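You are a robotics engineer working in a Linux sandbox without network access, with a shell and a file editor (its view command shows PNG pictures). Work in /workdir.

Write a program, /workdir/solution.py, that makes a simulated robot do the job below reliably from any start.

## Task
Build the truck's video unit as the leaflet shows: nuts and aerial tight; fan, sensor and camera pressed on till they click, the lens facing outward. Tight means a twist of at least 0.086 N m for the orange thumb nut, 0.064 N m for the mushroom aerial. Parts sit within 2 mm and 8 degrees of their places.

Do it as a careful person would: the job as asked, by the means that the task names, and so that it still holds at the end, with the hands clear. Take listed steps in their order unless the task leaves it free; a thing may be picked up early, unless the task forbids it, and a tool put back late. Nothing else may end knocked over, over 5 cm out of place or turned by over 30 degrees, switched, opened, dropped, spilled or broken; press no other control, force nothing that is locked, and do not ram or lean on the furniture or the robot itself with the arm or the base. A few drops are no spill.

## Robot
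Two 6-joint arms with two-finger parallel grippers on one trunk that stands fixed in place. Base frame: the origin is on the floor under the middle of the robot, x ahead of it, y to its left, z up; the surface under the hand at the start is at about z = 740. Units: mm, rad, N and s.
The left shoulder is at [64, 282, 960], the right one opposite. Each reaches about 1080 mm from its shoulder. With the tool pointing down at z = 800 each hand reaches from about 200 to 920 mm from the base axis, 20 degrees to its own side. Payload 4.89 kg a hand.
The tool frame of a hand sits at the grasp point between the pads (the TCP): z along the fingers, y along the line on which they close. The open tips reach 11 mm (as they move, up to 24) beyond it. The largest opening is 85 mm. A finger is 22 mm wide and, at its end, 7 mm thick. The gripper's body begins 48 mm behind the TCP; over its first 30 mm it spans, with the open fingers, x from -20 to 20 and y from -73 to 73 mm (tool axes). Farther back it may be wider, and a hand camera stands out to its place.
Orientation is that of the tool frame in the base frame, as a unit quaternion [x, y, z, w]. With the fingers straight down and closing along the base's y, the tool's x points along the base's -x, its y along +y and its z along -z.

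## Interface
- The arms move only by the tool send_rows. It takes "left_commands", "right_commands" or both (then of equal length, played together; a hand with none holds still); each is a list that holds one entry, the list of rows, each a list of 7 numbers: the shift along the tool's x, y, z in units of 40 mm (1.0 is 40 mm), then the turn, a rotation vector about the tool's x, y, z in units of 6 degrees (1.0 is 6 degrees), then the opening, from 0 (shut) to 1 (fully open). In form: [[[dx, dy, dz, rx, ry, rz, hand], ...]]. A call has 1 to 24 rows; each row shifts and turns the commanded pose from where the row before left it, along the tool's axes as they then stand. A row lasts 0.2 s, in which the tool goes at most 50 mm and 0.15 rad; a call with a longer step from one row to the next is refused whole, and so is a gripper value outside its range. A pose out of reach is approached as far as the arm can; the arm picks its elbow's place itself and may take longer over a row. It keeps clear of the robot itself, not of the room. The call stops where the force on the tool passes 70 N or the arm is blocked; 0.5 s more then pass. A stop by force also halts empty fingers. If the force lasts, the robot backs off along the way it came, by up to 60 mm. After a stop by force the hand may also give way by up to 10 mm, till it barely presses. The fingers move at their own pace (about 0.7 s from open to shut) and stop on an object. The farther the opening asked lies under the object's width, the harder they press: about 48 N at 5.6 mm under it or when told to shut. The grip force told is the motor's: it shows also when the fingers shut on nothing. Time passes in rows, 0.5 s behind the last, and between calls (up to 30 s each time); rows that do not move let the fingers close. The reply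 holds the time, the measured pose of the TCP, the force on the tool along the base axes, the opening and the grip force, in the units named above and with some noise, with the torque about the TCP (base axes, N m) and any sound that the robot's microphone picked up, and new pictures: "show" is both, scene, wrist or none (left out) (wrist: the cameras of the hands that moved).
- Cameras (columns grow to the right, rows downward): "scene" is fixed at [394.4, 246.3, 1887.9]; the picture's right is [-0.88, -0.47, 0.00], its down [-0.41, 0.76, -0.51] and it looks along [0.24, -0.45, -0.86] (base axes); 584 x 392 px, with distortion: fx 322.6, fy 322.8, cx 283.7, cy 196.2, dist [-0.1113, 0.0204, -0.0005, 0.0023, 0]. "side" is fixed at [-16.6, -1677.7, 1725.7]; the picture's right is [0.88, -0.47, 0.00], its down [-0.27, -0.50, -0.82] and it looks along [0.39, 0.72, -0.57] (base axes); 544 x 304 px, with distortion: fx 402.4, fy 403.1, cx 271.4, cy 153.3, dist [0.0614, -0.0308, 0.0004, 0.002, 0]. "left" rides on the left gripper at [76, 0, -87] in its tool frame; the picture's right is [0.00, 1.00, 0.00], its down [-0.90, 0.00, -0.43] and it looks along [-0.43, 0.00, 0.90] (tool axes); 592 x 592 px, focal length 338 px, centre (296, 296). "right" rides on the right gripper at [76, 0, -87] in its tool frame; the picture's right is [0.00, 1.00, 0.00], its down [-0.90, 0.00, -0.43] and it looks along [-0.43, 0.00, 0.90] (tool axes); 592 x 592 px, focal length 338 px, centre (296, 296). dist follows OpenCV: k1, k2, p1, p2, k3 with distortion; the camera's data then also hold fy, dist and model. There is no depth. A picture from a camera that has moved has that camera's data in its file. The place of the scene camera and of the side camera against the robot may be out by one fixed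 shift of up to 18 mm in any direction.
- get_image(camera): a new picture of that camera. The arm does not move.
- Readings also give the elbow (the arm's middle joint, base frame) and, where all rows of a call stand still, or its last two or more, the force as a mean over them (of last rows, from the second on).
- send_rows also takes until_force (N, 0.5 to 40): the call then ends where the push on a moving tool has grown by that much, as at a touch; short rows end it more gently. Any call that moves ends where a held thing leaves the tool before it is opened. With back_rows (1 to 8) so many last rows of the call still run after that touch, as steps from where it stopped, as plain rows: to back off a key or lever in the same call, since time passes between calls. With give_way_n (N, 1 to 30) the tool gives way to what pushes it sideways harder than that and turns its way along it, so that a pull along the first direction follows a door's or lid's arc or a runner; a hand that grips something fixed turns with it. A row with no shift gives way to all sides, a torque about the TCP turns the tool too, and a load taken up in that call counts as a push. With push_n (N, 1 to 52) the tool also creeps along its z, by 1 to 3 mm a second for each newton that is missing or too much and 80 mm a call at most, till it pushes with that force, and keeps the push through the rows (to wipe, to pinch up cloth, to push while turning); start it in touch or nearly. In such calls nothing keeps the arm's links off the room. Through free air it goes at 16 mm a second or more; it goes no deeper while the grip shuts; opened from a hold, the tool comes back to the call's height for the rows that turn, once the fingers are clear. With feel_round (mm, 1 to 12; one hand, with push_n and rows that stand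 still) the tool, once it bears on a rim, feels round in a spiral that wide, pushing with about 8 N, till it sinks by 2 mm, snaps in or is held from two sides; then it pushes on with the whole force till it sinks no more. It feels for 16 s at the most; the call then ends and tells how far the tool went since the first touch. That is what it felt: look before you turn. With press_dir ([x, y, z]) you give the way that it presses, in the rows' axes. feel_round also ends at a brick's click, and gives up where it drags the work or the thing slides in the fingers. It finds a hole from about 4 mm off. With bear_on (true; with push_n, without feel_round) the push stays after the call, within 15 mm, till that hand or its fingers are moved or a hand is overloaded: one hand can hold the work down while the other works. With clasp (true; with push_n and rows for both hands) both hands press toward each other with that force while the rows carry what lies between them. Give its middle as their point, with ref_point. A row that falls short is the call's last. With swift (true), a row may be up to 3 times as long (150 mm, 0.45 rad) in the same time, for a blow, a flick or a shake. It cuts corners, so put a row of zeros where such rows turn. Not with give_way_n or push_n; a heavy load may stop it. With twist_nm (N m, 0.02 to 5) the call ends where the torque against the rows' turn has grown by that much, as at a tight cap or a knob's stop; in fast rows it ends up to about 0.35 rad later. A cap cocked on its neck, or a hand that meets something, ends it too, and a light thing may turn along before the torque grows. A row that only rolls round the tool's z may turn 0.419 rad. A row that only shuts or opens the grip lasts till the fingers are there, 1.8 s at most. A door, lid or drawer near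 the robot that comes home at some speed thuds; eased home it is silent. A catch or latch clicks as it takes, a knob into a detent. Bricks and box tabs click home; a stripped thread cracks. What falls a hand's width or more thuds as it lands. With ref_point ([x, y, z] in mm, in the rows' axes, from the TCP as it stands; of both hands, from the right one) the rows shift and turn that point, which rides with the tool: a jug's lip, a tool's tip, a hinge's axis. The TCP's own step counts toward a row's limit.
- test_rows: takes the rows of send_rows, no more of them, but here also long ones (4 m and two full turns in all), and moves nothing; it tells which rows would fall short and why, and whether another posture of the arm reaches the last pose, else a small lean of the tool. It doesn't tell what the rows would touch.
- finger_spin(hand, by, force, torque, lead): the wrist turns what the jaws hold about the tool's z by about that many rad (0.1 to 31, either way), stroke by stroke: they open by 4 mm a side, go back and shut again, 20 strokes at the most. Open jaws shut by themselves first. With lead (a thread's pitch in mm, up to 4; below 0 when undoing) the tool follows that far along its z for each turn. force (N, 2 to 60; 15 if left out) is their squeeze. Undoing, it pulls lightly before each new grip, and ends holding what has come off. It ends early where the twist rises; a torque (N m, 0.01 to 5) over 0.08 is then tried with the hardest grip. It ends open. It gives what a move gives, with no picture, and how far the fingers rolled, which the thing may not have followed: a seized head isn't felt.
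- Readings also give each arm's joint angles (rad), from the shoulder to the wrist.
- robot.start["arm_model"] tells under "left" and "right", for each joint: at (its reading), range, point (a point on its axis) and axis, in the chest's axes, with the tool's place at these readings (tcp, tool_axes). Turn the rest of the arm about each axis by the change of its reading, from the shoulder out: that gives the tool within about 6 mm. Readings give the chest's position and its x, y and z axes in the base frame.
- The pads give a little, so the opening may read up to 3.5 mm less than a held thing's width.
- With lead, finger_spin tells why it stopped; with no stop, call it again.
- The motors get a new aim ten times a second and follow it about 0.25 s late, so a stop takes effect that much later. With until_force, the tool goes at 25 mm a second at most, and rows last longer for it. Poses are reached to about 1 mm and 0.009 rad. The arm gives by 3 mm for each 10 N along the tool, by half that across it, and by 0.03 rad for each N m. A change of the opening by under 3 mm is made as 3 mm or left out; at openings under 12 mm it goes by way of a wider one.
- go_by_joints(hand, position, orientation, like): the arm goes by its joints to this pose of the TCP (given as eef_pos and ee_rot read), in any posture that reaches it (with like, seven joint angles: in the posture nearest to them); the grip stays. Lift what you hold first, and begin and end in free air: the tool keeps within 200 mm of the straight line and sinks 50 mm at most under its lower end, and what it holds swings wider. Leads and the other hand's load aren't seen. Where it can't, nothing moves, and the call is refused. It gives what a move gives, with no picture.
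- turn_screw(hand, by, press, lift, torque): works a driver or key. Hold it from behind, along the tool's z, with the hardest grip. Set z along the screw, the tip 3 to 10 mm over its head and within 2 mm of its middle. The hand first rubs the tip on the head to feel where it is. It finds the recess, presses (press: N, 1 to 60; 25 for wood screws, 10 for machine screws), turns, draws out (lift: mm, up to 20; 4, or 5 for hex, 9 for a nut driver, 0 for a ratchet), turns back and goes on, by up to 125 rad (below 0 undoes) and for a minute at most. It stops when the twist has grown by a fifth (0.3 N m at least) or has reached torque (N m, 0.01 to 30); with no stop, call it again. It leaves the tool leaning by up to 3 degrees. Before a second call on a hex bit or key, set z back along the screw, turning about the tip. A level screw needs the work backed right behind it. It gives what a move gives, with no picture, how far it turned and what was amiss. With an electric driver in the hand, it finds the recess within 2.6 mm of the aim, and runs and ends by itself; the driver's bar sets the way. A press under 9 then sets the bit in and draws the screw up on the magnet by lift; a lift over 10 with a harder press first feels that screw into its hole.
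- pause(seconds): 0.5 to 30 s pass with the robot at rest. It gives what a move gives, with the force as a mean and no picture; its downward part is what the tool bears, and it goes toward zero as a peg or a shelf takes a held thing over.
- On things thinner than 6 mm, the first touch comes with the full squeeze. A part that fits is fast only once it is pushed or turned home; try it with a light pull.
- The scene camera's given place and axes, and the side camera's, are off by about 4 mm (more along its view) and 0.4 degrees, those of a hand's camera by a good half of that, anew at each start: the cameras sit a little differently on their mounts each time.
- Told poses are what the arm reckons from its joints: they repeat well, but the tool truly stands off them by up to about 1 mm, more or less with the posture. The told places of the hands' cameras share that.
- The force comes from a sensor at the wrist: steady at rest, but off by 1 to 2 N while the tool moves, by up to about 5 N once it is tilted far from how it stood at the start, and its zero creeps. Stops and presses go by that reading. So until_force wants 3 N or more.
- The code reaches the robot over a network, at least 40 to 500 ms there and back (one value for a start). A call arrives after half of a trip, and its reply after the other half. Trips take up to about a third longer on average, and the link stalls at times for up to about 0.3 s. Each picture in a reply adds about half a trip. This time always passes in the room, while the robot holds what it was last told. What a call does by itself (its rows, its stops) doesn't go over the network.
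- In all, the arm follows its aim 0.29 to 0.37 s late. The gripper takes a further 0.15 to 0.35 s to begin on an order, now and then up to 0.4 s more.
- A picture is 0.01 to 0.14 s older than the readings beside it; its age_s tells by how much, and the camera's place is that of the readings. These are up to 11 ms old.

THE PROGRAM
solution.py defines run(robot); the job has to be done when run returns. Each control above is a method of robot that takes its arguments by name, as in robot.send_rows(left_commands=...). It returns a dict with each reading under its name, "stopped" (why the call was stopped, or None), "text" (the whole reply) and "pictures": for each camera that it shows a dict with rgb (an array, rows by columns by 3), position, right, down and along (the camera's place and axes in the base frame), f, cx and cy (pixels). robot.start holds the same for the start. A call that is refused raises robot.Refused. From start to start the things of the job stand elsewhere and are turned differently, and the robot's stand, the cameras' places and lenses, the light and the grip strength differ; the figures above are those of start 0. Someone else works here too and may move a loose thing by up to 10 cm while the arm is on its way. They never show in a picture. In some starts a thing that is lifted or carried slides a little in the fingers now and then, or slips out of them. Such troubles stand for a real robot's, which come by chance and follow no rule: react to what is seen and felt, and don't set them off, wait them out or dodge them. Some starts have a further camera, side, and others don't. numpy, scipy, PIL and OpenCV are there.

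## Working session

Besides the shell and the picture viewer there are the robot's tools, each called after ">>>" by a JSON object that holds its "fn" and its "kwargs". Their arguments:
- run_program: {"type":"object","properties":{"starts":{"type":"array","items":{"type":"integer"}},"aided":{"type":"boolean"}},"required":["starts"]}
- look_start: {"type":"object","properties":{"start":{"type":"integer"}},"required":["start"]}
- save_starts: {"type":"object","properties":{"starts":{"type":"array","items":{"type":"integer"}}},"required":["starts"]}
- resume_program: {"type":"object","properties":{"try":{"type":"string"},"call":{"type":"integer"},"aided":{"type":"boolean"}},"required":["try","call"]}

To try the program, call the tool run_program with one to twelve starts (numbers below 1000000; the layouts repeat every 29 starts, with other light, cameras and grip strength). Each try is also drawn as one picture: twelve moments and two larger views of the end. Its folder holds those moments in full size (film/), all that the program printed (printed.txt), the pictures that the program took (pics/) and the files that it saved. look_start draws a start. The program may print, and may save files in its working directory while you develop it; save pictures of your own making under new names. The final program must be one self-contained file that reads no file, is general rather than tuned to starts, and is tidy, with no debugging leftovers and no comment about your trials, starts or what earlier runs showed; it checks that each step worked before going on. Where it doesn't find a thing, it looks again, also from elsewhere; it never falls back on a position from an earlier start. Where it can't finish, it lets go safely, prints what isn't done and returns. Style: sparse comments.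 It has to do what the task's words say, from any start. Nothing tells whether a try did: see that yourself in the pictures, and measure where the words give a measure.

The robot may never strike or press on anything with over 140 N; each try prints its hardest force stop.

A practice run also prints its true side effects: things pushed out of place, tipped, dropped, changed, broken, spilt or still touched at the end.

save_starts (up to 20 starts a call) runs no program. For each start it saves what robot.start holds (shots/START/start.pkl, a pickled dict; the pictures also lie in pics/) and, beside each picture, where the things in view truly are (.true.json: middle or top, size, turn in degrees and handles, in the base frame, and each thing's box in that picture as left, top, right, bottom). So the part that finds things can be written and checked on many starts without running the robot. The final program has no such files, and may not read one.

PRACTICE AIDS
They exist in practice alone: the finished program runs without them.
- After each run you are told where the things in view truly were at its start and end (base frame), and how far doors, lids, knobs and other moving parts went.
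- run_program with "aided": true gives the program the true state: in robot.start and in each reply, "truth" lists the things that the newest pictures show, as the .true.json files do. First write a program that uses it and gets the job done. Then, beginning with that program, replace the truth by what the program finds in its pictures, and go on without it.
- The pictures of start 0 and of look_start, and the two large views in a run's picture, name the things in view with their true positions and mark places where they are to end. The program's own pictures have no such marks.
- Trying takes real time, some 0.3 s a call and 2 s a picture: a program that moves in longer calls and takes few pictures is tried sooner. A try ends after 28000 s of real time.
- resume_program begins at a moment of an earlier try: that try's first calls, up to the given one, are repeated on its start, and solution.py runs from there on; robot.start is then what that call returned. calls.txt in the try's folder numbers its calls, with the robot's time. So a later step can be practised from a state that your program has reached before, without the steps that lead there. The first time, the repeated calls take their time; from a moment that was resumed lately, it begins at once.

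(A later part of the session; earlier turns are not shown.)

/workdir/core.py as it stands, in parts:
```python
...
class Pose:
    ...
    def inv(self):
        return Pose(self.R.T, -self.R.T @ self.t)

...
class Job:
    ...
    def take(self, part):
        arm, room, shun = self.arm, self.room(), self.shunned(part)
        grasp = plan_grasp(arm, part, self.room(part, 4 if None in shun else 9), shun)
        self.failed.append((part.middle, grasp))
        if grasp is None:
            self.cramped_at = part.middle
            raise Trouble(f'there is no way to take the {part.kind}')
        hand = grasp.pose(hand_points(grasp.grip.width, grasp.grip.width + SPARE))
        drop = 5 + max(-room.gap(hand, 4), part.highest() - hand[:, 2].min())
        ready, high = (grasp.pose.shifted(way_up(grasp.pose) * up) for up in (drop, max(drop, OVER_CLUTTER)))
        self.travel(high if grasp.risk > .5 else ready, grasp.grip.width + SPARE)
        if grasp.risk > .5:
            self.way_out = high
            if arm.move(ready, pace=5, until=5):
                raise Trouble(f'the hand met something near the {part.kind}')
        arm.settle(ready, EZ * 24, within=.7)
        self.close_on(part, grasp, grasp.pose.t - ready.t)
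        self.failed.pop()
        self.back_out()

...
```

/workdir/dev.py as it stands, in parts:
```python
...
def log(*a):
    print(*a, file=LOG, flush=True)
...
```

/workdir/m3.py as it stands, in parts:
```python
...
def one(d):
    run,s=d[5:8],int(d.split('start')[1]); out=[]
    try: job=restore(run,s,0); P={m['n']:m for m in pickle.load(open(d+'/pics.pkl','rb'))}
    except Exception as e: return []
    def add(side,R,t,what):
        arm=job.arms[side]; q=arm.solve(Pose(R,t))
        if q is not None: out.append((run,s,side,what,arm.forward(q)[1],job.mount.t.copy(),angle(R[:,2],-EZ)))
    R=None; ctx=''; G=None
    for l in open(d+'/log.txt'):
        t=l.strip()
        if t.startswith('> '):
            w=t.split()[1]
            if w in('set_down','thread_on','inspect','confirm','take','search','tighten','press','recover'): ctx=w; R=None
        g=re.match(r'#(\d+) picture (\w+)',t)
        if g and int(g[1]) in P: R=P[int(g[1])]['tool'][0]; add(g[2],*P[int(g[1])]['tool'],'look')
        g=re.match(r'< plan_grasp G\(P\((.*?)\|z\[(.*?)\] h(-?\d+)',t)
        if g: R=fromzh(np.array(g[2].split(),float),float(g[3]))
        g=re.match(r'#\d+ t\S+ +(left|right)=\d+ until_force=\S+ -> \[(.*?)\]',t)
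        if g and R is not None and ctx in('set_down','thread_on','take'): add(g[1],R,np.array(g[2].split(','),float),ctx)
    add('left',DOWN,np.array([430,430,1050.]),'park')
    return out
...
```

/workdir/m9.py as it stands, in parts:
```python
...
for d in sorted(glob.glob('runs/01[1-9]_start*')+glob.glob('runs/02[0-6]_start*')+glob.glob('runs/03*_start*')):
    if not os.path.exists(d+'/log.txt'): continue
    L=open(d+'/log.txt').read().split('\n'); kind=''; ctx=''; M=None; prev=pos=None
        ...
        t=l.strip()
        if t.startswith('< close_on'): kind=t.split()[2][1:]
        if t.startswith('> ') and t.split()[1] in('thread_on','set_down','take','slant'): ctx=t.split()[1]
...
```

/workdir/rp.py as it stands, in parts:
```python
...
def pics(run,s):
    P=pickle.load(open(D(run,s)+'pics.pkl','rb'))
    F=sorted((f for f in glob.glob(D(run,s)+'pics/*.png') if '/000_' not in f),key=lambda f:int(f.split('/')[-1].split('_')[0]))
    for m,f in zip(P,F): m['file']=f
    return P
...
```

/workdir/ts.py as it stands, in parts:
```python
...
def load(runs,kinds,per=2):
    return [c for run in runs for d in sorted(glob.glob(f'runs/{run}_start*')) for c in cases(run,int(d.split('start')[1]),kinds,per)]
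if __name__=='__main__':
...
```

```bash
cd /workdir; cat > m10.py <<'E'
from rp import *
import sys
run=sys.argv[1]
for d in sorted(glob.glob(f'runs/{run}_start*')):
    s=int(d.split('start')[1]); L=[l.strip() for l in open(d+'/log.txt')]; M=None; P={m['n']:m for m in pickle.load(open(d+'/pics.pkl','rb'))}
    line=''; on=False
    for i,t in enumerate(L):
        g=re.match(r'#(\d+) picture',t)
        if g and P[int(g[1])]['mount']: m=P[int(g[1])]; M=Pose(*m['mount']); n=int(g[1])
        g=re.match(r'< locate <standoff (\S+) (\S+) (\S+) ax\[(.*?)\] s(\S+) .*?truth \[(.*?)\] tilt (\d+)',t)
        if g:
            p=M.inv()(np.array(g.group(1,2,3),float)); on=abs(p[:2]).max()<32
            tr=M.inv()(np.array(g[6].split(','),float))
            line='%d #%d seen%s ax%s s%s true%s t%s'%(s,n,p.round().astype(int),(M.R.T@np.array(g[4].split(),float)).round(1),g[5],tr.round().astype(int),g[7])
        g=re.match(r'< plan_grasp G\(P\((.*?)\|z\[(.*?)\] h(-?\d+)\) w(\S+) cost(\S+)',t)
        if g and on:
            G=np.array(g[1].split(),float); line+=' | G%s z%s h%d w%.0f c%s'%(M.inv()(G).round().astype(int),(M.R.T@np.array(g[2].split(),float)).round(1),(int(g[3])+90+180)%360-180,float(g[4]),g[5])
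        g=re.match(r'#\d+ t\S+ .*?-> \[(.*?)\] F\[(.*?)\]',t)
        if g: last=np.array(g[1].split(','),float); F=g[2]
        if on and (t.startswith('!!!') or t.startswith('< close_on')):
            print(re.sub(' +',' ',line),'=>','OK' if 'close_on' in t else t[16:30]+(' up%.0f'%(last[2]-G[2]) if ' G' in line else '')); on=False
E
python m10.py 036 | cut -c1-170
```

```text
165 #382 seen[-32 -25 7] ax[ 0. -0. 1.] s0.30 true[-32 -27 7] t0 | G[-40 -28 27] z[-0. 0. -1.] h-162 w10 c13.1 => OK
165 #565 seen[ 1 -9 29] ax[-0. -0. 1.] s0.36 true[ 1 -11 30] t0 | G[ 1 -9 49] z[ 0. 0. -1.] h-3 w10 c1.6 => OK
166 #543 seen[-3 18 16] ax[-0. 1. 0.1] s0.42 true[-3 18 17] t90 => e is no way to
166 #592 seen[-2 18 17] ax[0. 1. 0.1] s0.39 true[-3 19 17] t90 => e is no way to
166 #607 seen[-3 20 14] ax[-0.1 -1. 0. ] s0.33 true[-3 19 18] t90 => e is no way to
166 #654 seen[-3 20 13] ax[-0. -1. 0.] s0.31 true[-3 19 18] t90 => e is no way to
166 #762 seen[-3 19 15] ax[0. 1. 0.1] s0.40 true[-3 19 17] t90 => e is no way to
166 #793 seen[-3 19 16] ax[0. 1. 0.1] s0.40 true[-3 19 17] t90 => e is no way to
167 #609 seen[23 13 19] ax[-0. 0. 1.] s0.28 true[23 13 19] t0 => e is no way to
167 #644 seen[23 1 18] ax[-0. 0. 1.] s0.38 true[23 1 19] t0 | G[33 -5 37] z[-0. 0. -1.] h-30 w10 c87.9 => fingers met so up13
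167 #660 seen[23 13 18] ax[ 0. -0. 1.] s0.32 true[23 13 19] t0 => e is no way to
168 #541 seen[ -5 -25 18] ax[-0. -0. 1.] s0.35 true[ -6 -25 19] t0 | G[ -5 -28 40] z[ 0.2 -0.2 -1. ] h-64 w10 c20.0 => OK
172 #491 seen[ 24 -30 7] ax[ 0. -0. 1.] s0.41 true[ 24 -31 7] t0 | G[ 27 -38 27] z[-0. 0. -1.] h-70 w10 c17.0 => OK
172 #519 seen[-5 16 18] ax[-0. -0.1 1. ] s0.41 true[-5 14 19] t0 => e is no way to
172 #532 seen[-5 16 19] ax[-0. -0.1 1. ] s0.44 true[-5 14 19] t0 => e is no way to
172 #597 seen[-5 16 19] ax[ 0. -0.1 1. ] s0.45 true[-5 14 19] t0 => e is no way to
172 #610 seen[-5 16 17] ax[-0.1 -0. 1. ] s0.43 true[-5 14 19] t0 => e is no way to
172 #699 seen[-5 16 19] ax[-0. -0.1 1. ] s0.44 true[-5 14 19] t0 => e is no way to
173 #807 seen[ 4 -17 19] ax[-1. 0.2 0.1] s0.40 true[ 4 -16 17] t90 => e is no way to
```

```bash
cd /workdir && ls && wc -l p1_vision.py p2_arm.py p3_job.py && cat build.sh && cat x_drop2.py
```

```text
a1.py
a2.py
a3.py
a4.py
b1.py
bak
build.sh
c1.py
c2.py
c3.py
c4.py
c5.py
c6.py
c7.py
cal.pkl
cams.py
cm.py
cm2.py
collect.py
core.py
crop.py
cv1.py
dev.py
dr.py
ds.py
dv.py
e1.py
ed.py
f1.py
fp.py
fv.py
g1.py
g2.py
h1.py
lg.sh
lib0.py
m1.py
m10.py
m2.py
m3.py
m4.py
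m5.py
m6.py
m7.py
m8.py
m9.py
mont.py
n1.py
n2.py
o1.py
old
p1_vision.py
p2_arm.py
p3_job.py
pics
piv.pkl
rp.py
runs
s1.py
shots
solution.py
start0
summ.py
t.py
t2.py
t3.py
t4.py
t5.py
t6.py
t7.py
t8.py
tk.py
tr.sh
traits.npy
ts.py
v
vis0.py
x_drop.py
x_drop2.py
x_hard.py
x_skip.py
x_torque.py
  689 p1_vision.py
  361 p2_arm.py
  671 p3_job.py
 1721 total
#!/bin/bash
# [CAP=s] [EXTRA=file] build.sh [STOP] [RESUME]   |  build.sh final
cd /workdir
cat p1_vision.py p2_arm.py p3_job.py > core.py
if [ "$1" = final ]; then cp core.py solution.py; exit; fi
{ cat core.py; echo "STOP=${1:-99}; RESUME='${2}'; CAP=${CAP:-2200}"; [ -n "$EXTRA" ] && cat $EXTRA; cat dev.py; } > solution.py
python -c "import ast;ast.parse(open('solution.py').read())"

DROPPED = set()
class GiveUp(Exception): pass
_thread, _locate = Job.thread_on, Job.locate
def _thread_on(self, step):
    if step.kind in SPACERS and step not in DROPPED:
        DROPPED.add(step)
        rng = np.random.default_rng(int(self.mount.t[0] * 1e6) + self.robot.n)
        seat = self.seat_for(step)[0]
        if rng.random() < .6:
            tool = self.sighting(seat)
            at = [rng.uniform(-55, 55), rng.uniform(-35, 35), 0]
            self.travel(tool.shifted((self.mount(at) - tool(self.held.middle)) * [1, 1, 0]))
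        else:
            at = [step.x + rng.uniform(-5, 5), step.y + rng.uniform(-5, 5), step.entry + rng.uniform(10, 25)]
            tool = self.mount * Pose(seat.R, at) * self.held.pose.inv()
            self.travel(tool); self.arm.move(tool)
        self.arm.jaws(self.grasp.grip.width + SPARE)
        log('DROP', step.kind, np.round(at))
        raise Trouble('dropped ' + step.kind)
    return _thread(self, step)
def _locate_(self, kind):
    try: return _locate(self, kind)
    except Trouble: raise GiveUp(kind)
def _build(self):
    while self.done < len(self.steps):
        self.retries = 0
        try: self.persist(self.install)
        except (GiveUp, Trouble):
            kind = self.steps[self.done].kind
            print('GAVE UP', kind); log('GAVE UP', kind)
            return
Job.thread_on, Job.locate, Job.build = _thread_on, _locate_, _build
```

```bash
cd /workdir && cat p3_job.py
```

```text
# ---------------------------------------------------------------- the job

# where a part goes on the mount, and the heights of its underside: when home, when it first bears, surely on its pins, and on top of them
Step = namedtuple('Step', 'kind x y seat bears inside entry')
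STEPS = ([Step('grommet', x, y, 0, 0, h - 3, h) for x, y, h in PINS[:4]] + [Step('green board', 0, 0, 10, 10, 30, 40)]
         + [Step('standoff', x, y, 12, 12, h - 3, h) for x, y, h in PINS[:4]] + [Step('purple board', 0, 0, 26, 26, 30, 40)]
         + [Step('nut', x, y, 28, 31, 36, 40) for x, y, _ in PINS[:2]]
         + [Step('fan', 0, 0, 38.5, 40.3, 43, 46), Step('camera', -58, 0, 0, 1.3, 5, 8), Step('sensor', 58, -17, 0, 2, 5, 7.5),
            Step('aerial', *JACK, 4, 7, 11, 12)])
TIGHT = {'nut': .086, 'aerial': .064}
TIGHT_MARGIN = {'nut': 1.75, 'aerial': 1.5}
CLICKS = ('fan', 'camera', 'sensor')
TRIES = 9  # for each step
SLANT = 40  # the hand's lean when it takes a lying part that is to be stood up
SLANT_TIP = {'grommet': -1, 'standoff': 0, 'nut': 8, 'aerial': 51}  # where along that part the finger tips go
SPIN_TIP = {'nut': 43, 'aerial': 58}  # the finger tips' height over the plate when they turn a part


class Job:
    def __init__(self, robot):
        self.robot = robot
        self.arms = {side: Arm(robot, side) for side in ('left', 'right')}
        self.arm = self.mount = self.board = self.clutter = self.held = self.grasp = self.lost_at = self.cramped_at = self.way_out = None
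        self.steps, self.plate_z, self.loose, self.placed, self.failed, self.doubted = list(STEPS), {}, [], [], [], []
        self.done = self.searches = self.retries = 0
        self.chance = np.random.default_rng(0)

    # ---- moving about

    def park(self, arm):
        arm.move(Pose(arm.aim.R, np.r_[arm.aim.t[:2], max(arm.aim.t[2], 900)]))
        arm.move(Pose(DOWN, [430, 420 * arm.sign, 1050]))

    def use(self, side):
        arm = self.arms[side]
        if arm is not self.arm:
            self.park(self.arms['left' if side == 'right' else 'right'])
            self.arm = arm
            if side in self.plate_z:
                self.mount.t[2] = self.plate_z[side]
        return arm

    def aloft(self, tool):
        """The pose, raised until hand and load pass over the whole unit."""
        points = np.vstack([hand_points(0, 85)] + (self.held.hulls() if self.held else []))
        ceiling = self.mount.t[2] + max([56] + [p.highest() + 9 for p in self.placed])
        return tool.shifted(EZ * max(ceiling - tool(points)[:, 2].min(), 0))

    def travel(self, target, opening=None):
        """Up, across, and to a halt at or above the target."""
        arm, start, end = self.arm, self.aloft(self.arm.aim), self.aloft(target)
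        hand = np.vstack([hand_points(w, w) for w in np.linspace(arm.grip, opening or arm.grip, 3)])
        lift = max(self.clutter.lift(start(hand) * (1 - s) + end(hand) * s) for s in np.linspace(0, 1, 16))
        if start.t[2] + lift > arm.aim.t[2] + 3:
            arm.move(start.shifted(EZ * lift), pace=25)
        arm.move(end.shifted(EZ * lift), opening)

    def back_out(self):
        pose, self.way_out = self.way_out, None
        if pose:
            self.arm.move(pose, pace=20)

    def look_from(self, tool):
        self.travel(self.arm.within_reach(self.aloft(tool)), None if self.held else 85)
        return self.arm.look()

    def facing(self, tool, point, slope):
        """The pose, aloft and shifted so that the camera sees the point at that slope to the fingers' direction."""
        tool = self.aloft(tool)
        sight = tool.R @ [-slope, 0, 1]
        return tool.shifted(point - tool(LENS) - sight * (point[2] - tool(LENS)[2]) / sight[2])

    def whim(self):
        """A little chance in the choices, so that a failed one isn't simply repeated."""
        return 2 * self.retries * self.chance.random()

    # ---- what is known of the place

    def mounted(self):
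        return [self.mount(h) for h in FITTINGS + [h for p in self.placed for h in p.hulls()]]

    def things(self, without=None):
        fixed = [self.board(h) for h in FIXTURE] + [self.mount(slab(*PLATE[:2], 4, -5, 0))] + self.mounted()
        return fixed + [h for p in self.loose if p is not without for h in p.hulls()]

    def room(self, without=None, berth=9):
        return Room(self.mount, self.things(without), self.clutter, berth)

    def on_plate(self, spot, margin=0):
        return (abs(self.mount.inv()(spot)[:2]) < PLATE[:2] / 2 + margin).all()

    def on_board(self, spot):
        return (abs(self.board.inv()(spot)[:2]) < BOARD[:2] / 2).all()

    def in_bounds(self, spot):
        x, y, _ = spot - self.mount.t
        return -320 < x < 250 and abs(y) < 400

    def in_the_open(self, spot, width=290):
        x, y, _ = spot - self.mount.t
        return x < 170 and abs(y) < width

    def credible(self, part, views):
        """Among the leaflet's prints and the other things round the board, only what two views agree on counts."""
        return self.in_the_open(part.middle) or sum(colour_match(part.kind, part.pose, [v]) > .3 for v in views) > 1

    def kinds_left(self):
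        return [kind for kind in CLUES if any(step.kind == kind for step in self.steps[len(self.placed):])]

    def note(self, parts, views):
        self.board, noted = fit_board(self.mount, views), []
        for part in [p for p in parts if self.credible(p, views)]:
            near = best_views(views, part.middle) or views
            level = self.mount.t[2] - PLATE[2] * (not self.on_plate(part.middle)) - BOARD[2] * (not self.on_board(part.middle))
            part = lay_flat(part, near, level)
            if part.kind in BOARDS:
                square_up(part, near)
            noted.append(part)
        kept = [p for p in self.loose if p.kind in self.kinds_left()
                and not any(p.overlaps(q) or p.kind == q.kind and np.linalg.norm(p.middle - q.middle) < 20 for q in noted)]
        noted = [p for p in noted if not any(p.overlaps(q) and borne_out(q, views) > .85 * p.score for q in kept)]
        self.loose = noted + kept
        board, *known = self.things()
        for view in views:
            self.clutter.carve(view, board, known)
        return noted

    # ---- looking

    def locate_mount(self):
        for side, (x, y) in product(('right', 'left'), ((620, -20), (520, 60), (720, 60), (620, -200), (600, 200))):
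            arm = self.use(side)
            arm.move(arm.within_reach(Pose(DOWN, [x, y, 1060])), 85)
            view = arm.look()
            guess_wood(arm.eye, view)
            self.mount = find_mount(view)
            if self.mount:
                self.clutter = Clutter(self.mount.t)
                self.arms['left'].midline = self.arms['right'].midline = self.mount.t[1]
                return
        raise Trouble('the mount was not found')

    def get_bearings(self, side):
        arm = self.use(side)
        views = []
        for R in (about(EZ, -75), about(EY, -22), np.eye(3), about(EX, -22 * arm.sign), about(EZ, 75)):
            R = R @ DOWN
            views.append(self.look_from(Pose(R, self.mount.t - R @ (LENS + 190 * unit(np.array([-.26, 0, .97]))))))
        learn_wood(arm.eye, self.mount, views)
        self.mount = calibrate(arm.eye, self.mount, views)
        self.plate_z[side] = self.mount.t[2]
        self.survey([(-60, 60 * arm.sign), (-60, 200 * arm.sign), (70, 200 * arm.sign), (70, 60 * arm.sign)], views[2:3])

    def spot_parts(self, views, wanted, sought):
        """The parts that the views show; if the kind sought isn't plainly among them, it may have fallen over."""
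        found = find_parts(views, wanted, self.mounted(), self.kinds_left())
        if sought in BOARDS + DISCS and not any(p.kind == sought and p.score > .3 for p in found):
            known = self.mounted() + [h for p in found if p.kind != sought for h in p.hulls()]
            found += find_parts(views, lambda s: wanted(s) and self.in_the_open(s, 265), known, [sought], True)
        return distinct(found)

    def survey(self, places, views=(), yaw=0, sought=None):
        """Looks down from these places round the mount and notes the loose parts."""
        views = list(views) + [self.look_from(Pose(about(EZ, yaw) @ DOWN, self.mount.t + [x, y, 140])) for x, y in places]
        self.note(self.spot_parts(views, self.in_bounds, sought), views)

    def close_views(self, spot):
        """Two views of a spot, from a side where the arm reaches and nothing stands in the way."""
        arm, options = self.arm, []
        over = np.r_[spot[:2], self.mount.t[2] + 95 + 25 * self.on_plate(spot, 20)]
        for rank, yaw in enumerate(np.array([0, 45, -45, 90, -90, 135]) * arm.sign):
            R = about(EZ, -yaw) @ DOWN
            poses = [Pose(R, over - R @ [x, y, 0]) for x, y in ((68, 0), (0, 30 * arm.sign))]
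            back = max(past_leaflet(p(hand_points(85, 85)), self.mount) for p in poses)
            poses = [p.shifted(-EX * back) for p in poses]
            screened = self.clutter.lift(np.vstack([np.linspace(spot, p(LENS), 21)[3:] for p in poses]))
            options.append((rank + back / 12 + screened / 8 + 20 * any(arm.solve(p) is None for p in poses) + 2 * self.whim(), rank, poses))
        return [self.look_from(p) for p in min(options)[2]]

    def inspect(self, spot, kind):
        """Looks closely at a spot; returns the parts of that kind that are seen."""
        views = self.close_views(spot)
        found = self.spot_parts(views, lambda s: self.in_bounds(s) and apart(s, spot) < 130, kind)
        for part in [p for p in self.loose if apart(p.middle, spot) < 45]:
            self.loose.remove(part)
            again = fit_best(part.kind, [part.pose], views)
            if again.score > .28 and not any(again.overlaps(p) for p in found):
                found.append(again)
        if self.on_plate(spot, 0 if any(p.kind == kind for p in found) else 30):
            found = distinct(found + self.fallen_on_mount(views, kind, [p for p in found + self.loose if p.kind != kind]))
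        return [p for p in self.note(found, views) if p.kind == kind]

    def fallen_on_mount(self, views, kind, others):
        alike = [p.within(self.mount) for p in self.placed if CLUES[p.kind][0] == CLUES[kind][0]]
        known = [self.mount(FITTINGS[-1])] + [h for p in alike + others for h in p.hulls()]
        found = find_parts(views, lambda s: self.on_plate(s, 30), known, [kind], True, self.mount.t[2] + np.array([0, 12, 26, 38] + [50] * (kind == 'sensor')))
        return [p for p in found if p.score > .25 and all(apart(p.middle, self.mount([x, y, 0])) > 4 for x, y in STUDS)]

    def missing(self, kind):
        return sum(p.kind == kind for p in self.loose + self.placed) < sum(step.kind == kind for step in STEPS)

    def search(self, kind):
        """Looks where a part was last lost, or else over all the work, from new places each time."""
        if self.lost_at is not None:
            spot, self.lost_at = self.lost_at, None
            x, y, _ = spot - self.mount.t
            self.survey([(min(x + dx, 130), y + dy) for dx, dy in ((-10, -45), (70, 45))], sought=kind)
            if self.on_plate(spot, 70) and self.missing(kind):
                self.inspect(self.mount.t, kind)
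            return
        self.searches += 1
        shift, yaw = [(0, 0), (-45, 30), (25, -30), (-100, 0)][self.searches // 2 % 4]
        arm = self.use(self.arm.side if self.searches % 2 else 'left' if self.arm.side == 'right' else 'right')
        places = ((-70, 20), (-70, 170), (-70, 300), (60, 300), (60, 170), (60, 20))
        self.survey([(x + shift, y * arm.sign) for x, y in places], yaw=yaw, sought=kind)
        if self.missing(kind):
            self.inspect(self.mount([40 * (-1) ** self.searches, 0, 0]), kind)

    def locate(self, kind):
        """A loose part of that kind, just seen from close by."""
        def bother(part):
            far_side = (part.middle[1] > 0) != (self.arm.side == 'left')
            doubt = 10 * max(.35 - part.score, 0) + (not part.flat) + max(part.middle[0] - self.mount.t[0] - 150, 0) / 5
            return far_side + doubt + 3 * len(self.shunned(part)) + 2 * (angle(part.axis, EZ) > 20)

        for attempt in range(8):
            known = [p for p in self.loose if p.kind == kind]
            doubtful = attempt < 2 and all(len(self.shunned(p)) > 2 for p in known)
            if not known or doubtful or self.lost_at is not None:
                self.search(kind)
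                continue
            part = min(known, key=bother)
            if seen := self.look_again(part):
                return seen
            self.lost_at = part.middle
            self.retries += 1
        raise Trouble(f'no {kind} was found')

    def look_again(self, part):
        """The part as it shows from close by, to the arm that is to take it, or None if it is gone."""
        if abs(part.middle[1]) > 60 and apart(part.middle, self.arm.pivots[0]) > 780:
            self.use('left' if part.middle[1] > 0 else 'right')
        elif len(self.shunned(part)) == 2 and abs(part.middle[1]) < 150:
            self.use('left' if self.arm.side == 'right' else 'right')
        seen = [p for p in self.inspect(part.middle, part.kind) if apart(p.middle, part.middle) < 35]
        return min(seen, key=lambda p: apart(p.middle, part.middle), default=None)

    def shunned(self, part):
        return [grasp for spot, grasp in self.failed if np.linalg.norm(spot - part.middle) < 12]

    def check_hold(self, view):
        """Measures how the part sits in the hand, and takes it out of the view."""
        tool = view.tool
        held = self.held.within(tool)
        sink = 3 if held.kind in BOARDS else .3
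        turns = (0, -8, 8) if held.kind in DISCS else ()

        def trial(slid, turned, freedom, merit):
            start = held.pose.turned(about(tool.R[:, 1], turned), held.pose(self.grasp.grip.contact.mean(0))).shifted(tool.R[:, 0] * slid)
            part = fit(held.kind, start, [view], (3, .7, sink), (.01, freedom, 1), tool.R, (7, 5, 3, 2, 2))
            return part.score * merit, part

        _, best = max([trial(0, 0, .01, 1)] + [trial(slid, 0, .01, .85) for slid in (-3.5, 3.5)]
                      + [trial(0, turned, 5, .85) for turned in turns], key=lambda t: t[0])
        if best.score > .12:
            self.held = best.within(tool.inv())
        view.hidden = view.hidden | view.cover(self.held.within(tool).hulls(), 6)

    def check_mount(self, view, added=()):
        """Measures where the mount stands now; tells whether the view showed it well."""
        seen = max((fit('plate', self.mount, [view], (4, 4, .05), (.01, .01, 3), spans=spans, riders=[*self.placed, *added])
                    for spans in ((5, 3, 2, 2), (12, 8, 5, 3, 2, 2), (24, 16, 10, 6, 3, 2))), key=lambda p: p.score)
        if seen.score > .13:
            self.mount = seen.pose
        return seen.score > .13

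    def find_mount_again(self):
        arm = self.arm
< truncated lines 281-368 >
... in sorted(places):
                    if all(arm.solve(t) is not None and arm.solve(self.aloft(t)) is not None for t in tools):
                        return pose
        raise Trouble('there is no free place on the board')

    def set_down(self, place):
        """Lowers the held part till it touches the board, opens, and returns the part as it then rests."""
        arm = self.arm
        self.check_hold(self.look_from(place * self.held.pose.inv()))
        arm.move((place * self.held.pose.inv()).shifted(EZ * 12), pace=25)
        if not arm.lower(20, until=3):
            raise Trouble('the board was not felt')
        part = self.held.within(arm.pose)
        part.pose.t[2] = place.t[2]
        part.score = 1
        self.let_go()
        self.loose.append(part)
        return part

    def put_aside(self):
        """Sets the held part down on the board, turned as near to the way that it is wanted as may be."""
        held, kind = self.held, self.held.kind
        askew, tilt = angle(held.axis, -EZ), angle(self.arm.pose.R @ held.axis, EZ)
        if kind not in ROUND or kind in SPACERS and askew < 35 and tilt < 50:
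            lean, holds = 90 * (askew > 100 and kind not in BOARDS), [held.pose]
        else:
            lean, holds = resting_tilt(kind), [held.pose, Pose(about(EZ, 180), np.zeros(3)) * held.pose]
        try:
            place = self.free_place(self.level_attitude(lean), holds)
        except Trouble:
            place = self.free_place(DOWN @ held.pose.R, [held.pose])
        self.set_down(place)

    def shift(self, part):
        if part := self.look_again(part):
            self.take(part)
            self.put_aside()

    def could_roll_off(self, part):
        body, way = part.hulls()[0].mean(0), 12 * unit(np.cross(part.axis, EZ))
        on_board = [self.on_board(body + s * way) for s in (-1, 0, 1)]
        return part.kind in ROUND and abs(part.axis[2]) < .2 and on_board[1] and not all(on_board)

    def tidy(self):
        """Moves the parts that a nudge would roll off the board, and one that has been in the hand's way."""
        spot, self.cramped_at = self.cramped_at, None
        if spot is not None:
            others = [(min(apart(h.mean(0), spot) for h in p.hulls()), i) for i, p in enumerate(self.loose) if apart(p.middle, spot) > 4]
            if others and min(others)[0] < 65:
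                self.shift(self.loose[min(others)[1]])
        for part in [p for p in self.loose if self.could_roll_off(p) and not self.shunned(p)]:
            self.shift(part)

    def slant(self):
        """Lays the part down and takes it again with the hand leaning toward its top, so that it can be stood up."""
        arm, held, grip = self.arm, self.held, self.grasp.grip
        axis, up = about(EY, SLANT) @ EX, about(EY, SLANT) @ -EZ
        rise = 11 * np.sin(np.radians(SLANT)) + 1.2 - grip.width / 2
        hold = Pose(swing(held.axis, axis) @ held.pose.R, EZ * tip_z(grip.width) - axis * SLANT_TIP[held.kind] - up * rise)
        part = self.set_down(self.free_place(self.level_attitude(resting_tilt(held.kind)), [held.pose, hold]))
        part.pose = part.pose.turned(swing(part.axis, unit(part.axis * [1, 1, 0]) + EZ * .06 * (held.kind == 'aerial')), part.middle)
        part.pose.t[2] += self.mount.t[2] - PLATE[2] - part.lowest()
        tool = part.pose * hold.inv()
        arm.rise(3)
        arm.settle(tool.shifted(EZ * 3), EZ * 24, within=.7)
        self.close_on(part, self.grasp._replace(pose=tool), -3 * EZ)

    def fetch(self, kind):
        """Ends with a part of that kind in the hand, held so that it can go onto its pin."""
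        for _ in range(4):
            part = self.locate(kind)
            self.take(part)
            held, grip, tilt = self.held, self.grasp.grip, angle(part.axis, EZ)
            if kind in SPACERS and (held.axis[0] < 0 if abs(tilt - 90) < 40 else tilt > 90):
                held.pose = held.pose * Pose(DOWN, EZ * HEIGHT[kind])
            tips = held.pose.inv()(hand_points(grip.width, grip.width)[:28])[:, 2].min()
            if kind in ROUND and grip.floor and abs(tilt - 90) < 40:
                if held.axis[0] > 0 and (part.flat or kind != 'nut'):
                    return self.slant()
            elif kind != 'nut' and grip.floor and angle(held.axis, -EZ) < 20 and -1.5 < tips - grip.floor < 3:
                if kind in ROUND or tilt < 25:
                    return None
            self.put_aside()
        raise Trouble(f'the {kind} could not be taken the right way up')

    # ---- fitting

    def sighting(self, seat):
        """From where the camera sees the unit with the hand turned as it will be at that seat."""
        tool = self.mount * seat * self.held.pose.inv()
        return self.facing(tool, self.mount([0, 0, 10]), .22 + .0036 * angle(tool.R[:, 2], -EZ))

    def seat_for(self, step):
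        """The held part's pose on the mount (in the mount's frame), and how far short of it the fingers must stop."""
        arm, room, width = self.arm, self.room(), self.grasp.grip.width
        hand, options = hand_points(width, width + SPARE), []
        for yaw in [0] if step.kind == 'camera' else [0, 180] if step.kind in BOARDS else range(0, 360, 10):
            seat = Pose(about(EZ, yaw), [step.x, step.y, step.bears])
            tool = self.mount * seat * self.held.pose.inv()
            short = max(.8 - room.gap(tool(hand)), 0)
            points = tool(hand) + EZ * short
            cost = (.6 * short - .3 * min(room.gap(points, 4), 0) + room.risk(points) + 3 * max(-tool.R[0, 2], 0) + self.whim()
                    + .006 * angle(tool.R[:, 0], arm.pose.R[:, 0]) + .01 * np.linalg.norm(self.sighting(seat).t - arm.pose.t)
                    + 30 * (step.kind in BOARDS and yaw > 0))
            if short < (step.entry - step.bears - 7 if step.kind in SPACERS else 1.5):
                options.append((cost, yaw, seat, short, tool))
        for _, _, seat, short, tool in sorted(options):
            if all(arm.solve(pose) is not None for pose in (tool, self.aloft(tool), self.sighting(seat))):
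                return seat, short
        self.cramped_at = self.mount([step.x, step.y, 0])
        self.put_aside()
        raise Trouble(f'the {step.kind} does not reach its place as it is held')

    def height(self):
        """The height of the held part's underside over the plate."""
        return self.arm.pose(self.held.pose.t)[2] - self.mount.t[2]

    def caught(self, unloaded):
        """Tries the held part with a light pull: one that has caught on its pin lifts the loose mount, and is set back."""
        arm = self.arm
        arm.move(arm.pose.shifted(EZ * 3.5), pace=2)
        heavy = arm.upward_force() < unloaded - .7
        if heavy:
            arm.lower(5, until=5, pace=2)
        return heavy

    def thread_on(self, step):
        """Brings the held part down its pin till it bears; returns its pose on the mount."""
        arm = self.arm
        for _ in range(3):
            seat, short = self.seat_for(step)
            view = self.look_from(self.sighting(seat))
            self.check_hold(view)
            if not self.check_mount(view):
                self.find_mount_again()
            if step.kind in BOARDS:
                self.check_spacers(view)
            hover = (self.mount * seat * self.held.pose.inv()).shifted(EZ * (step.entry - step.bears + 8))
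            self.travel(hover)
            arm.settle(hover, self.held.pose.t)
            goal, unloaded = step.bears + short, arm.upward_force()
            if not arm.lower(12, until=8, pace=2) and arm.force[2] < unloaded + 3:
                arm.lower(self.height() - goal + (1.5 if short < .5 else 0), until=8, pace=4 if step.kind in SPACERS else 3)
            if self.height() > goal + 2.5:
                arm.push(12, rows=5 + int(self.height() - goal) // 4)
            early = self.height() - step.entry
            if self.height() > step.inside and early < 3:
                arm.push(8, rows=2, feel_round=4)
            if self.height() < step.inside or self.caught(unloaded):
                return seat
            if early > 1.2:  # it hangs lower in the fingers than was thought: shift it along the line of sight
                sight = self.held.middle - LENS
                self.held.pose = self.held.pose.shifted(sight * min(early, 8) / -(arm.pose.R @ sight)[2])
            self.retries += 1
        self.put_aside()
        raise Trouble(f'the {step.kind} did not go onto its pin')

    def confirm(self, step, seat):
        """Looks whether the part that was let go sits on its pin."""
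        arm, place = self.arm, self.mount(seat.t)
        yaws = sorted(range(-90, 91, 45), key=lambda a: angle(about(EZ, a) @ -EX, arm.pose.R[:, 0]))
        for yaw in yaws[:3]:
            view = self.look_from(self.facing(Pose(about(EZ, yaw) @ DOWN, place + EZ * 70), place, .4))
            if not self.check_mount(view, [Part(step.kind, seat)]):
                self.find_mount_again()
            lifts = range(0, int(step.entry - step.bears) - 4, 4) if step.kind in SPACERS else [0]
            if any(self.sits(step.kind, self.mount * seat.shifted(EZ * up), view) for up in lifts):
                self.placed.append(Part(step.kind, seat))
                return
        self.lost_at = place
        raise Trouble(f'the {step.kind} does not sit on its pin')

    def sits(self, kind, pose, view):
        seen = fit(kind, pose, [view], (1, 1, 2), (3, 3, 3), spans=(4, 3, 2))
        top, least = (ring(19, 2), .3) if kind in BOARDS else (ring(.37 * GRIPS[kind][0].width, HEIGHT[kind] - 1), .55)
        shown = view.share('white' if kind == 'camera' else CLUES[kind][0], seen.pose(top), GLARE) > least
        return shown and seen.score > {'standoff': 0, 'nut': .1}.get(kind, .18) and np.linalg.norm(seen.pose.t - pose.t) < 3.5

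    def check_spacers(self, view):
        """Looks at the four spacers that a board is about to cover; the step of one that doesn't show is taken up again."""
        for i in range(self.done - 4, self.done):
            step = self.steps[i]
            if step not in self.doubted and not self.sits(step.kind, self.mount * self.placed[i].pose, view):
                self.doubted.append(step)
                self.done -= 1
                self.steps.insert(self.done, self.steps.pop(i))
                self.placed.append(self.placed.pop(i))
                raise Trouble(f'a {step.kind} no longer shows on its stud')

    def come_down_on(self, step, tips, opening, roll=0):
        """Takes the empty hand to above a mounted part, with its wrist near that roll; returns the pose with the tips at that height."""
        arm = self.arm
        poses = [Pose(about(EZ, yaw) @ DOWN, self.mount([step.x, step.y, tips + tip_z(opening)])) for yaw in range(0, 360, 15)]
        rolls = [(abs(arm.spin * q[5] - roll), i) for i, p in enumerate(poses) if (q := arm.solve(p)) is not None]
        if not rolls:
            raise Trouble(f'the {step.kind} is out of reach')
        self.travel(poses[min(rolls)[1]], opening)
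        return poses[min(rolls)[1]]

    def tighten(self, step):
        arm, width = self.arm, GRIPS[step.kind][0].width
        tool = self.come_down_on(step, SPIN_TIP[step.kind], width + SPARE, roll=-2)
        drop = step.bears + HEIGHT[step.kind] + 4 - SPIN_TIP[step.kind]
        arm.settle(tool.shifted(EZ * drop), EZ * 24)
        if arm.lower(drop, until=5):
            raise Trouble(f'the fingers met something over the {step.kind}')
        arm.jaws(0)
        if abs(arm.opening - width) > 3:
            raise Trouble(f'the fingers did not get the {step.kind}')
        arm.push(5, rows=12, roll=.3, twist_nm=TIGHT[step.kind])
        arm.jaws(width + SPARE)
        stops = 0
        for _ in range(7):
            arm.settle(Pose(arm.pose.R, tool.t), EZ * 24)
            reply = arm.twirl(3 if stops else 18, TIGHT_MARGIN[step.kind] * TIGHT[step.kind])
            if 'nothing' in reply['text']:
                break
            stops = stops + 1 if 'rose to the torque' in reply['text'] else 0
            if stops == 2:
                return
        raise Trouble(f'the {step.kind} did not come tight')

    def clicked(self):
        return any(arm.snaps for arm in self.arms.values())

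    def press(self, step):
        """Presses on the part with the shut fingers till it clicks."""
        arm = self.arm
        arm.settle(self.come_down_on(step, step.bears + HEIGHT[step.kind] + 5, 0, arm.spin * arm.joints[5]), EZ * 24)
        arm.lower(9, until=5)
        for force in (30, 52, 52):
            arm.push(force, rows=8)
            if self.clicked():
                return
        raise Trouble(f'the {step.kind} did not click')

    def install(self):
        step = self.steps[self.done]
        if self.held and not (self.held.kind == step.kind and self.grasp.grip.floor):
            self.put_aside()
        if len(self.placed) > self.done:
            seat = self.placed.pop().pose
        else:
            if not self.held:
                self.tidy()
                self.fetch(step.kind)
            seat = self.thread_on(step)
            if step.kind in CLICKS:
                self.arm.push(15)
            self.let_go()
        self.confirm(step, seat)
        if step.kind in TIGHT:
            self.tighten(step)
        elif step.kind in CLICKS and not self.clicked():
            self.press(step)
        self.placed[-1].pose.t[2] = step.seat
        self.done += 1

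    def recover(self):
        arm = self.arm
        self.retries += 1
        if not arm.holds:
            self.held, self.lost_at = None, arm.pose(EZ * 24) if self.lost_at is None else self.lost_at
            if arm.grip == 0:
                arm.jaws(arm.opening + SPARE)
        self.back_out()
        arm.move(self.aloft(arm.aim), pace=20)

    def persist(self, action, *details):
        for attempt in range(TRIES):
            try:
                if attempt and self.mount:
                    self.recover()
                return action(*details)
            except (Trouble, self.robot.Refused, ValueError, cv2.error) as trouble:  # the last two: a picture that can't be used
                print(f'{trouble}{"; trying again" if attempt < TRIES - 1 else ""}')
        raise Trouble('no try is left')

    def build(self):
        while self.done < len(self.steps):
            self.retries = 0
            for arm in self.arms.values():
                arm.snaps = 0
            self.persist(self.install)

    def withdraw(self):
        if self.held:
            self.put_aside()
        self.park(self.arm)


def run(robot):
    job = Job(robot)
    try:
        job.persist(job.locate_mount)
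        for side in ('right', 'left'):
            job.persist(job.get_bearings, side)
        job.build()
    except Trouble:
        print('Not done:', ', '.join(step.kind for step in job.steps[job.done:]))
    try:
        job.persist(job.withdraw)
    except Trouble:
        print('The hands are not clear.')
```

```bash
cd /workdir && sed -n 278,372p p3_job.py
```

```text
    def find_mount_again(self):
        arm = self.arm
        arm.move(self.aloft(arm.aim))
        arm.move(arm.within_reach(Pose(DOWN, self.mount.t + [20, 0, 230])))
        view = arm.look()
        seen = find_mount(view)
        if seen:
            turn = (heading(seen.R[:, 0]) - heading(self.mount.R[:, 0]) + 90) % 180 - 90
            self.mount = Pose(about(EZ, turn) @ self.mount.R, np.r_[seen.t[:2], self.mount.t[2]])
        if not self.check_mount(view):
            raise Trouble('the mount is not where it was')

    # ---- taking and setting down

    def take(self, part):
        arm, room, shun = self.arm, self.room(), self.shunned(part)
        grasp = plan_grasp(arm, part, self.room(part, 4 if None in shun else 9), shun)
        self.failed.append((part.middle, grasp))
        if grasp is None:
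            self.cramped_at = part.middle
            raise Trouble(f'there is no way to take the {part.kind}')
        hand = grasp.pose(hand_points(grasp.grip.width, grasp.grip.width + SPARE))
        drop = 5 + max(-room.gap(hand, 4), part.highest() - hand[:, 2].min())
        ready, high = (grasp.pose.shifted(way_up(grasp.pose) * up) for up in (drop, max(drop, OVER_CLUTTER)))
        self.travel(high if grasp.risk > .5 else ready, grasp.grip.width + SPARE)
        if grasp.risk > .5:
            self.way_out = high
            if arm.move(ready, pace=5, until=5):
                raise Trouble(f'the hand met something near the {part.kind}')
        arm.settle(ready, EZ * 24, within=.7)
        self.close_on(part, grasp, grasp.pose.t - ready.t)
        self.failed.pop()
        self.back_out()

    def close_on(self, part, grasp, way):
        arm = self.arm
        if arm.move(arm.aim.shifted(way), pace=3, until=4):
            if arm.pose.t[2] > grasp.pose.t[2] + 2.5:
                raise Trouble(f'the fingers met something over the {part.kind}')
            arm.rise(.8)
        arm.jaws(0)
        least = grasp.grip.width if grasp.grip.floor else min(g.width for g in GRIPS[part.kind]) - 1
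        if not least - 3.5 < arm.opening < grasp.grip.width + 1.5:
            raise Trouble(f'the fingers did not get the {part.kind}')
        # the pads square up a part that they meet crosswise
        across = min(((g.width, a) for g in [grasp.grip] + GRIPS[part.kind] for a in g.axes),
                     key=lambda fit: abs(fit[0] - arm.opening) + angle(fit[1], grasp.axis) / 15)[1]
        pose = arm.pose.inv() * part.pose
        middle, closing = pose(grasp.grip.contact.mean(0)), pose.R @ across
        self.held = Part(part.kind, pose.turned(swing(closing, EY * np.sign(closing[1])), middle).shifted(-EY * middle[1]))
        self.grasp, arm.holds, self.lost_at = grasp, min(arm.opening, least), None
        self.loose.remove(part)

    def let_go(self):
        self.arm.jaws(self.grasp.grip.width + SPARE)
        self.held = None

    def level_attitude(self, lean):
        """The held part's rotation with its axis as nearly that far from upright as the hand can bring it."""
        axis = self.held.axis
        askew = angle(axis, -EZ)
        across = EY if abs(axis[1]) < .2 else unit(np.cross(axis, EZ))
        lean = np.clip(lean, askew - (60 if self.held.kind in BOARDS and askew > 115 else 52), askew + 55)
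        up = min((about(across, a) @ axis for a in (lean, -lean)), key=lambda u: u[2] - .1 * u[0])
        return swing(DOWN @ up, EZ) @ DOWN @ self.held.pose.R

    def free_place(self, attitude, holds):
        """A pose on the open board for the held part in that attitude, with room for the hand in each of the holds."""
        arm, room, kind, grip = self.arm, self.room(), self.held.kind, self.grasp.grip
        level = room.table + BOARD[2]
        spots = self.mount(box(np.arange(-210, 211, 15), np.arange(-75, 76, 15), [-PLATE[2]]))
        wish = (self.mount.t + [0, 130 * arm.sign, 0] + arm.pose.t) / 2
        spots = spots[np.argsort(np.linalg.norm(spots - wish, axis=1) + [30 * self.whim() for _ in spots])]
        hand = hand_points(grip.width, grip.width + SPARE)
        for radius in min(grip.width, 32) / 2 + np.array([28, 14]):
            disc = np.vstack([ring(r, 0, n=int(r)) for r in np.arange(4, radius, 5)])
            for spot in spots[(abs(room.over(spots[:, None] + disc, 4)) < .5).all(1)]:
                places = []
                for yaw in range(0, 360, 30):
                    part = Part(kind, Pose(about(EZ, yaw) @ attitude, spot))
                    lowest = min(part.lowest(), (part.pose * holds[0].inv())(hand)[:, 2].min())
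                    part.pose.t += np.r_[(spot - part.pose(grip.contact.mean(0)))[:2], level - lowest]
                    tools = [part.pose * h.inv() for h in holds]
                    body = np.vstack(part.hulls())
                    points = np.vstack([t(hand) for t in tools] + [body])
                    over = room.over(points, 9)
                    open_board = points[:, 2] - over < level + .5
                    if (open_board | (over > 8)).all() and abs(room.over(body, 1) - body[:, 2] + level).max() < .5 and room.risk(points) < .5:
                        places.append((angle(tools[0].R[:, 0], arm.pose.R[:, 0]), yaw, part.pose, tools))
                for _, _, pose, tools in sorted(places):
                    if all(arm.solve(t) is not None and arm.solve(self.aloft(t)) is not None for t in tools):
                        return pose
        raise Trouble('there is no free place on the board')
```

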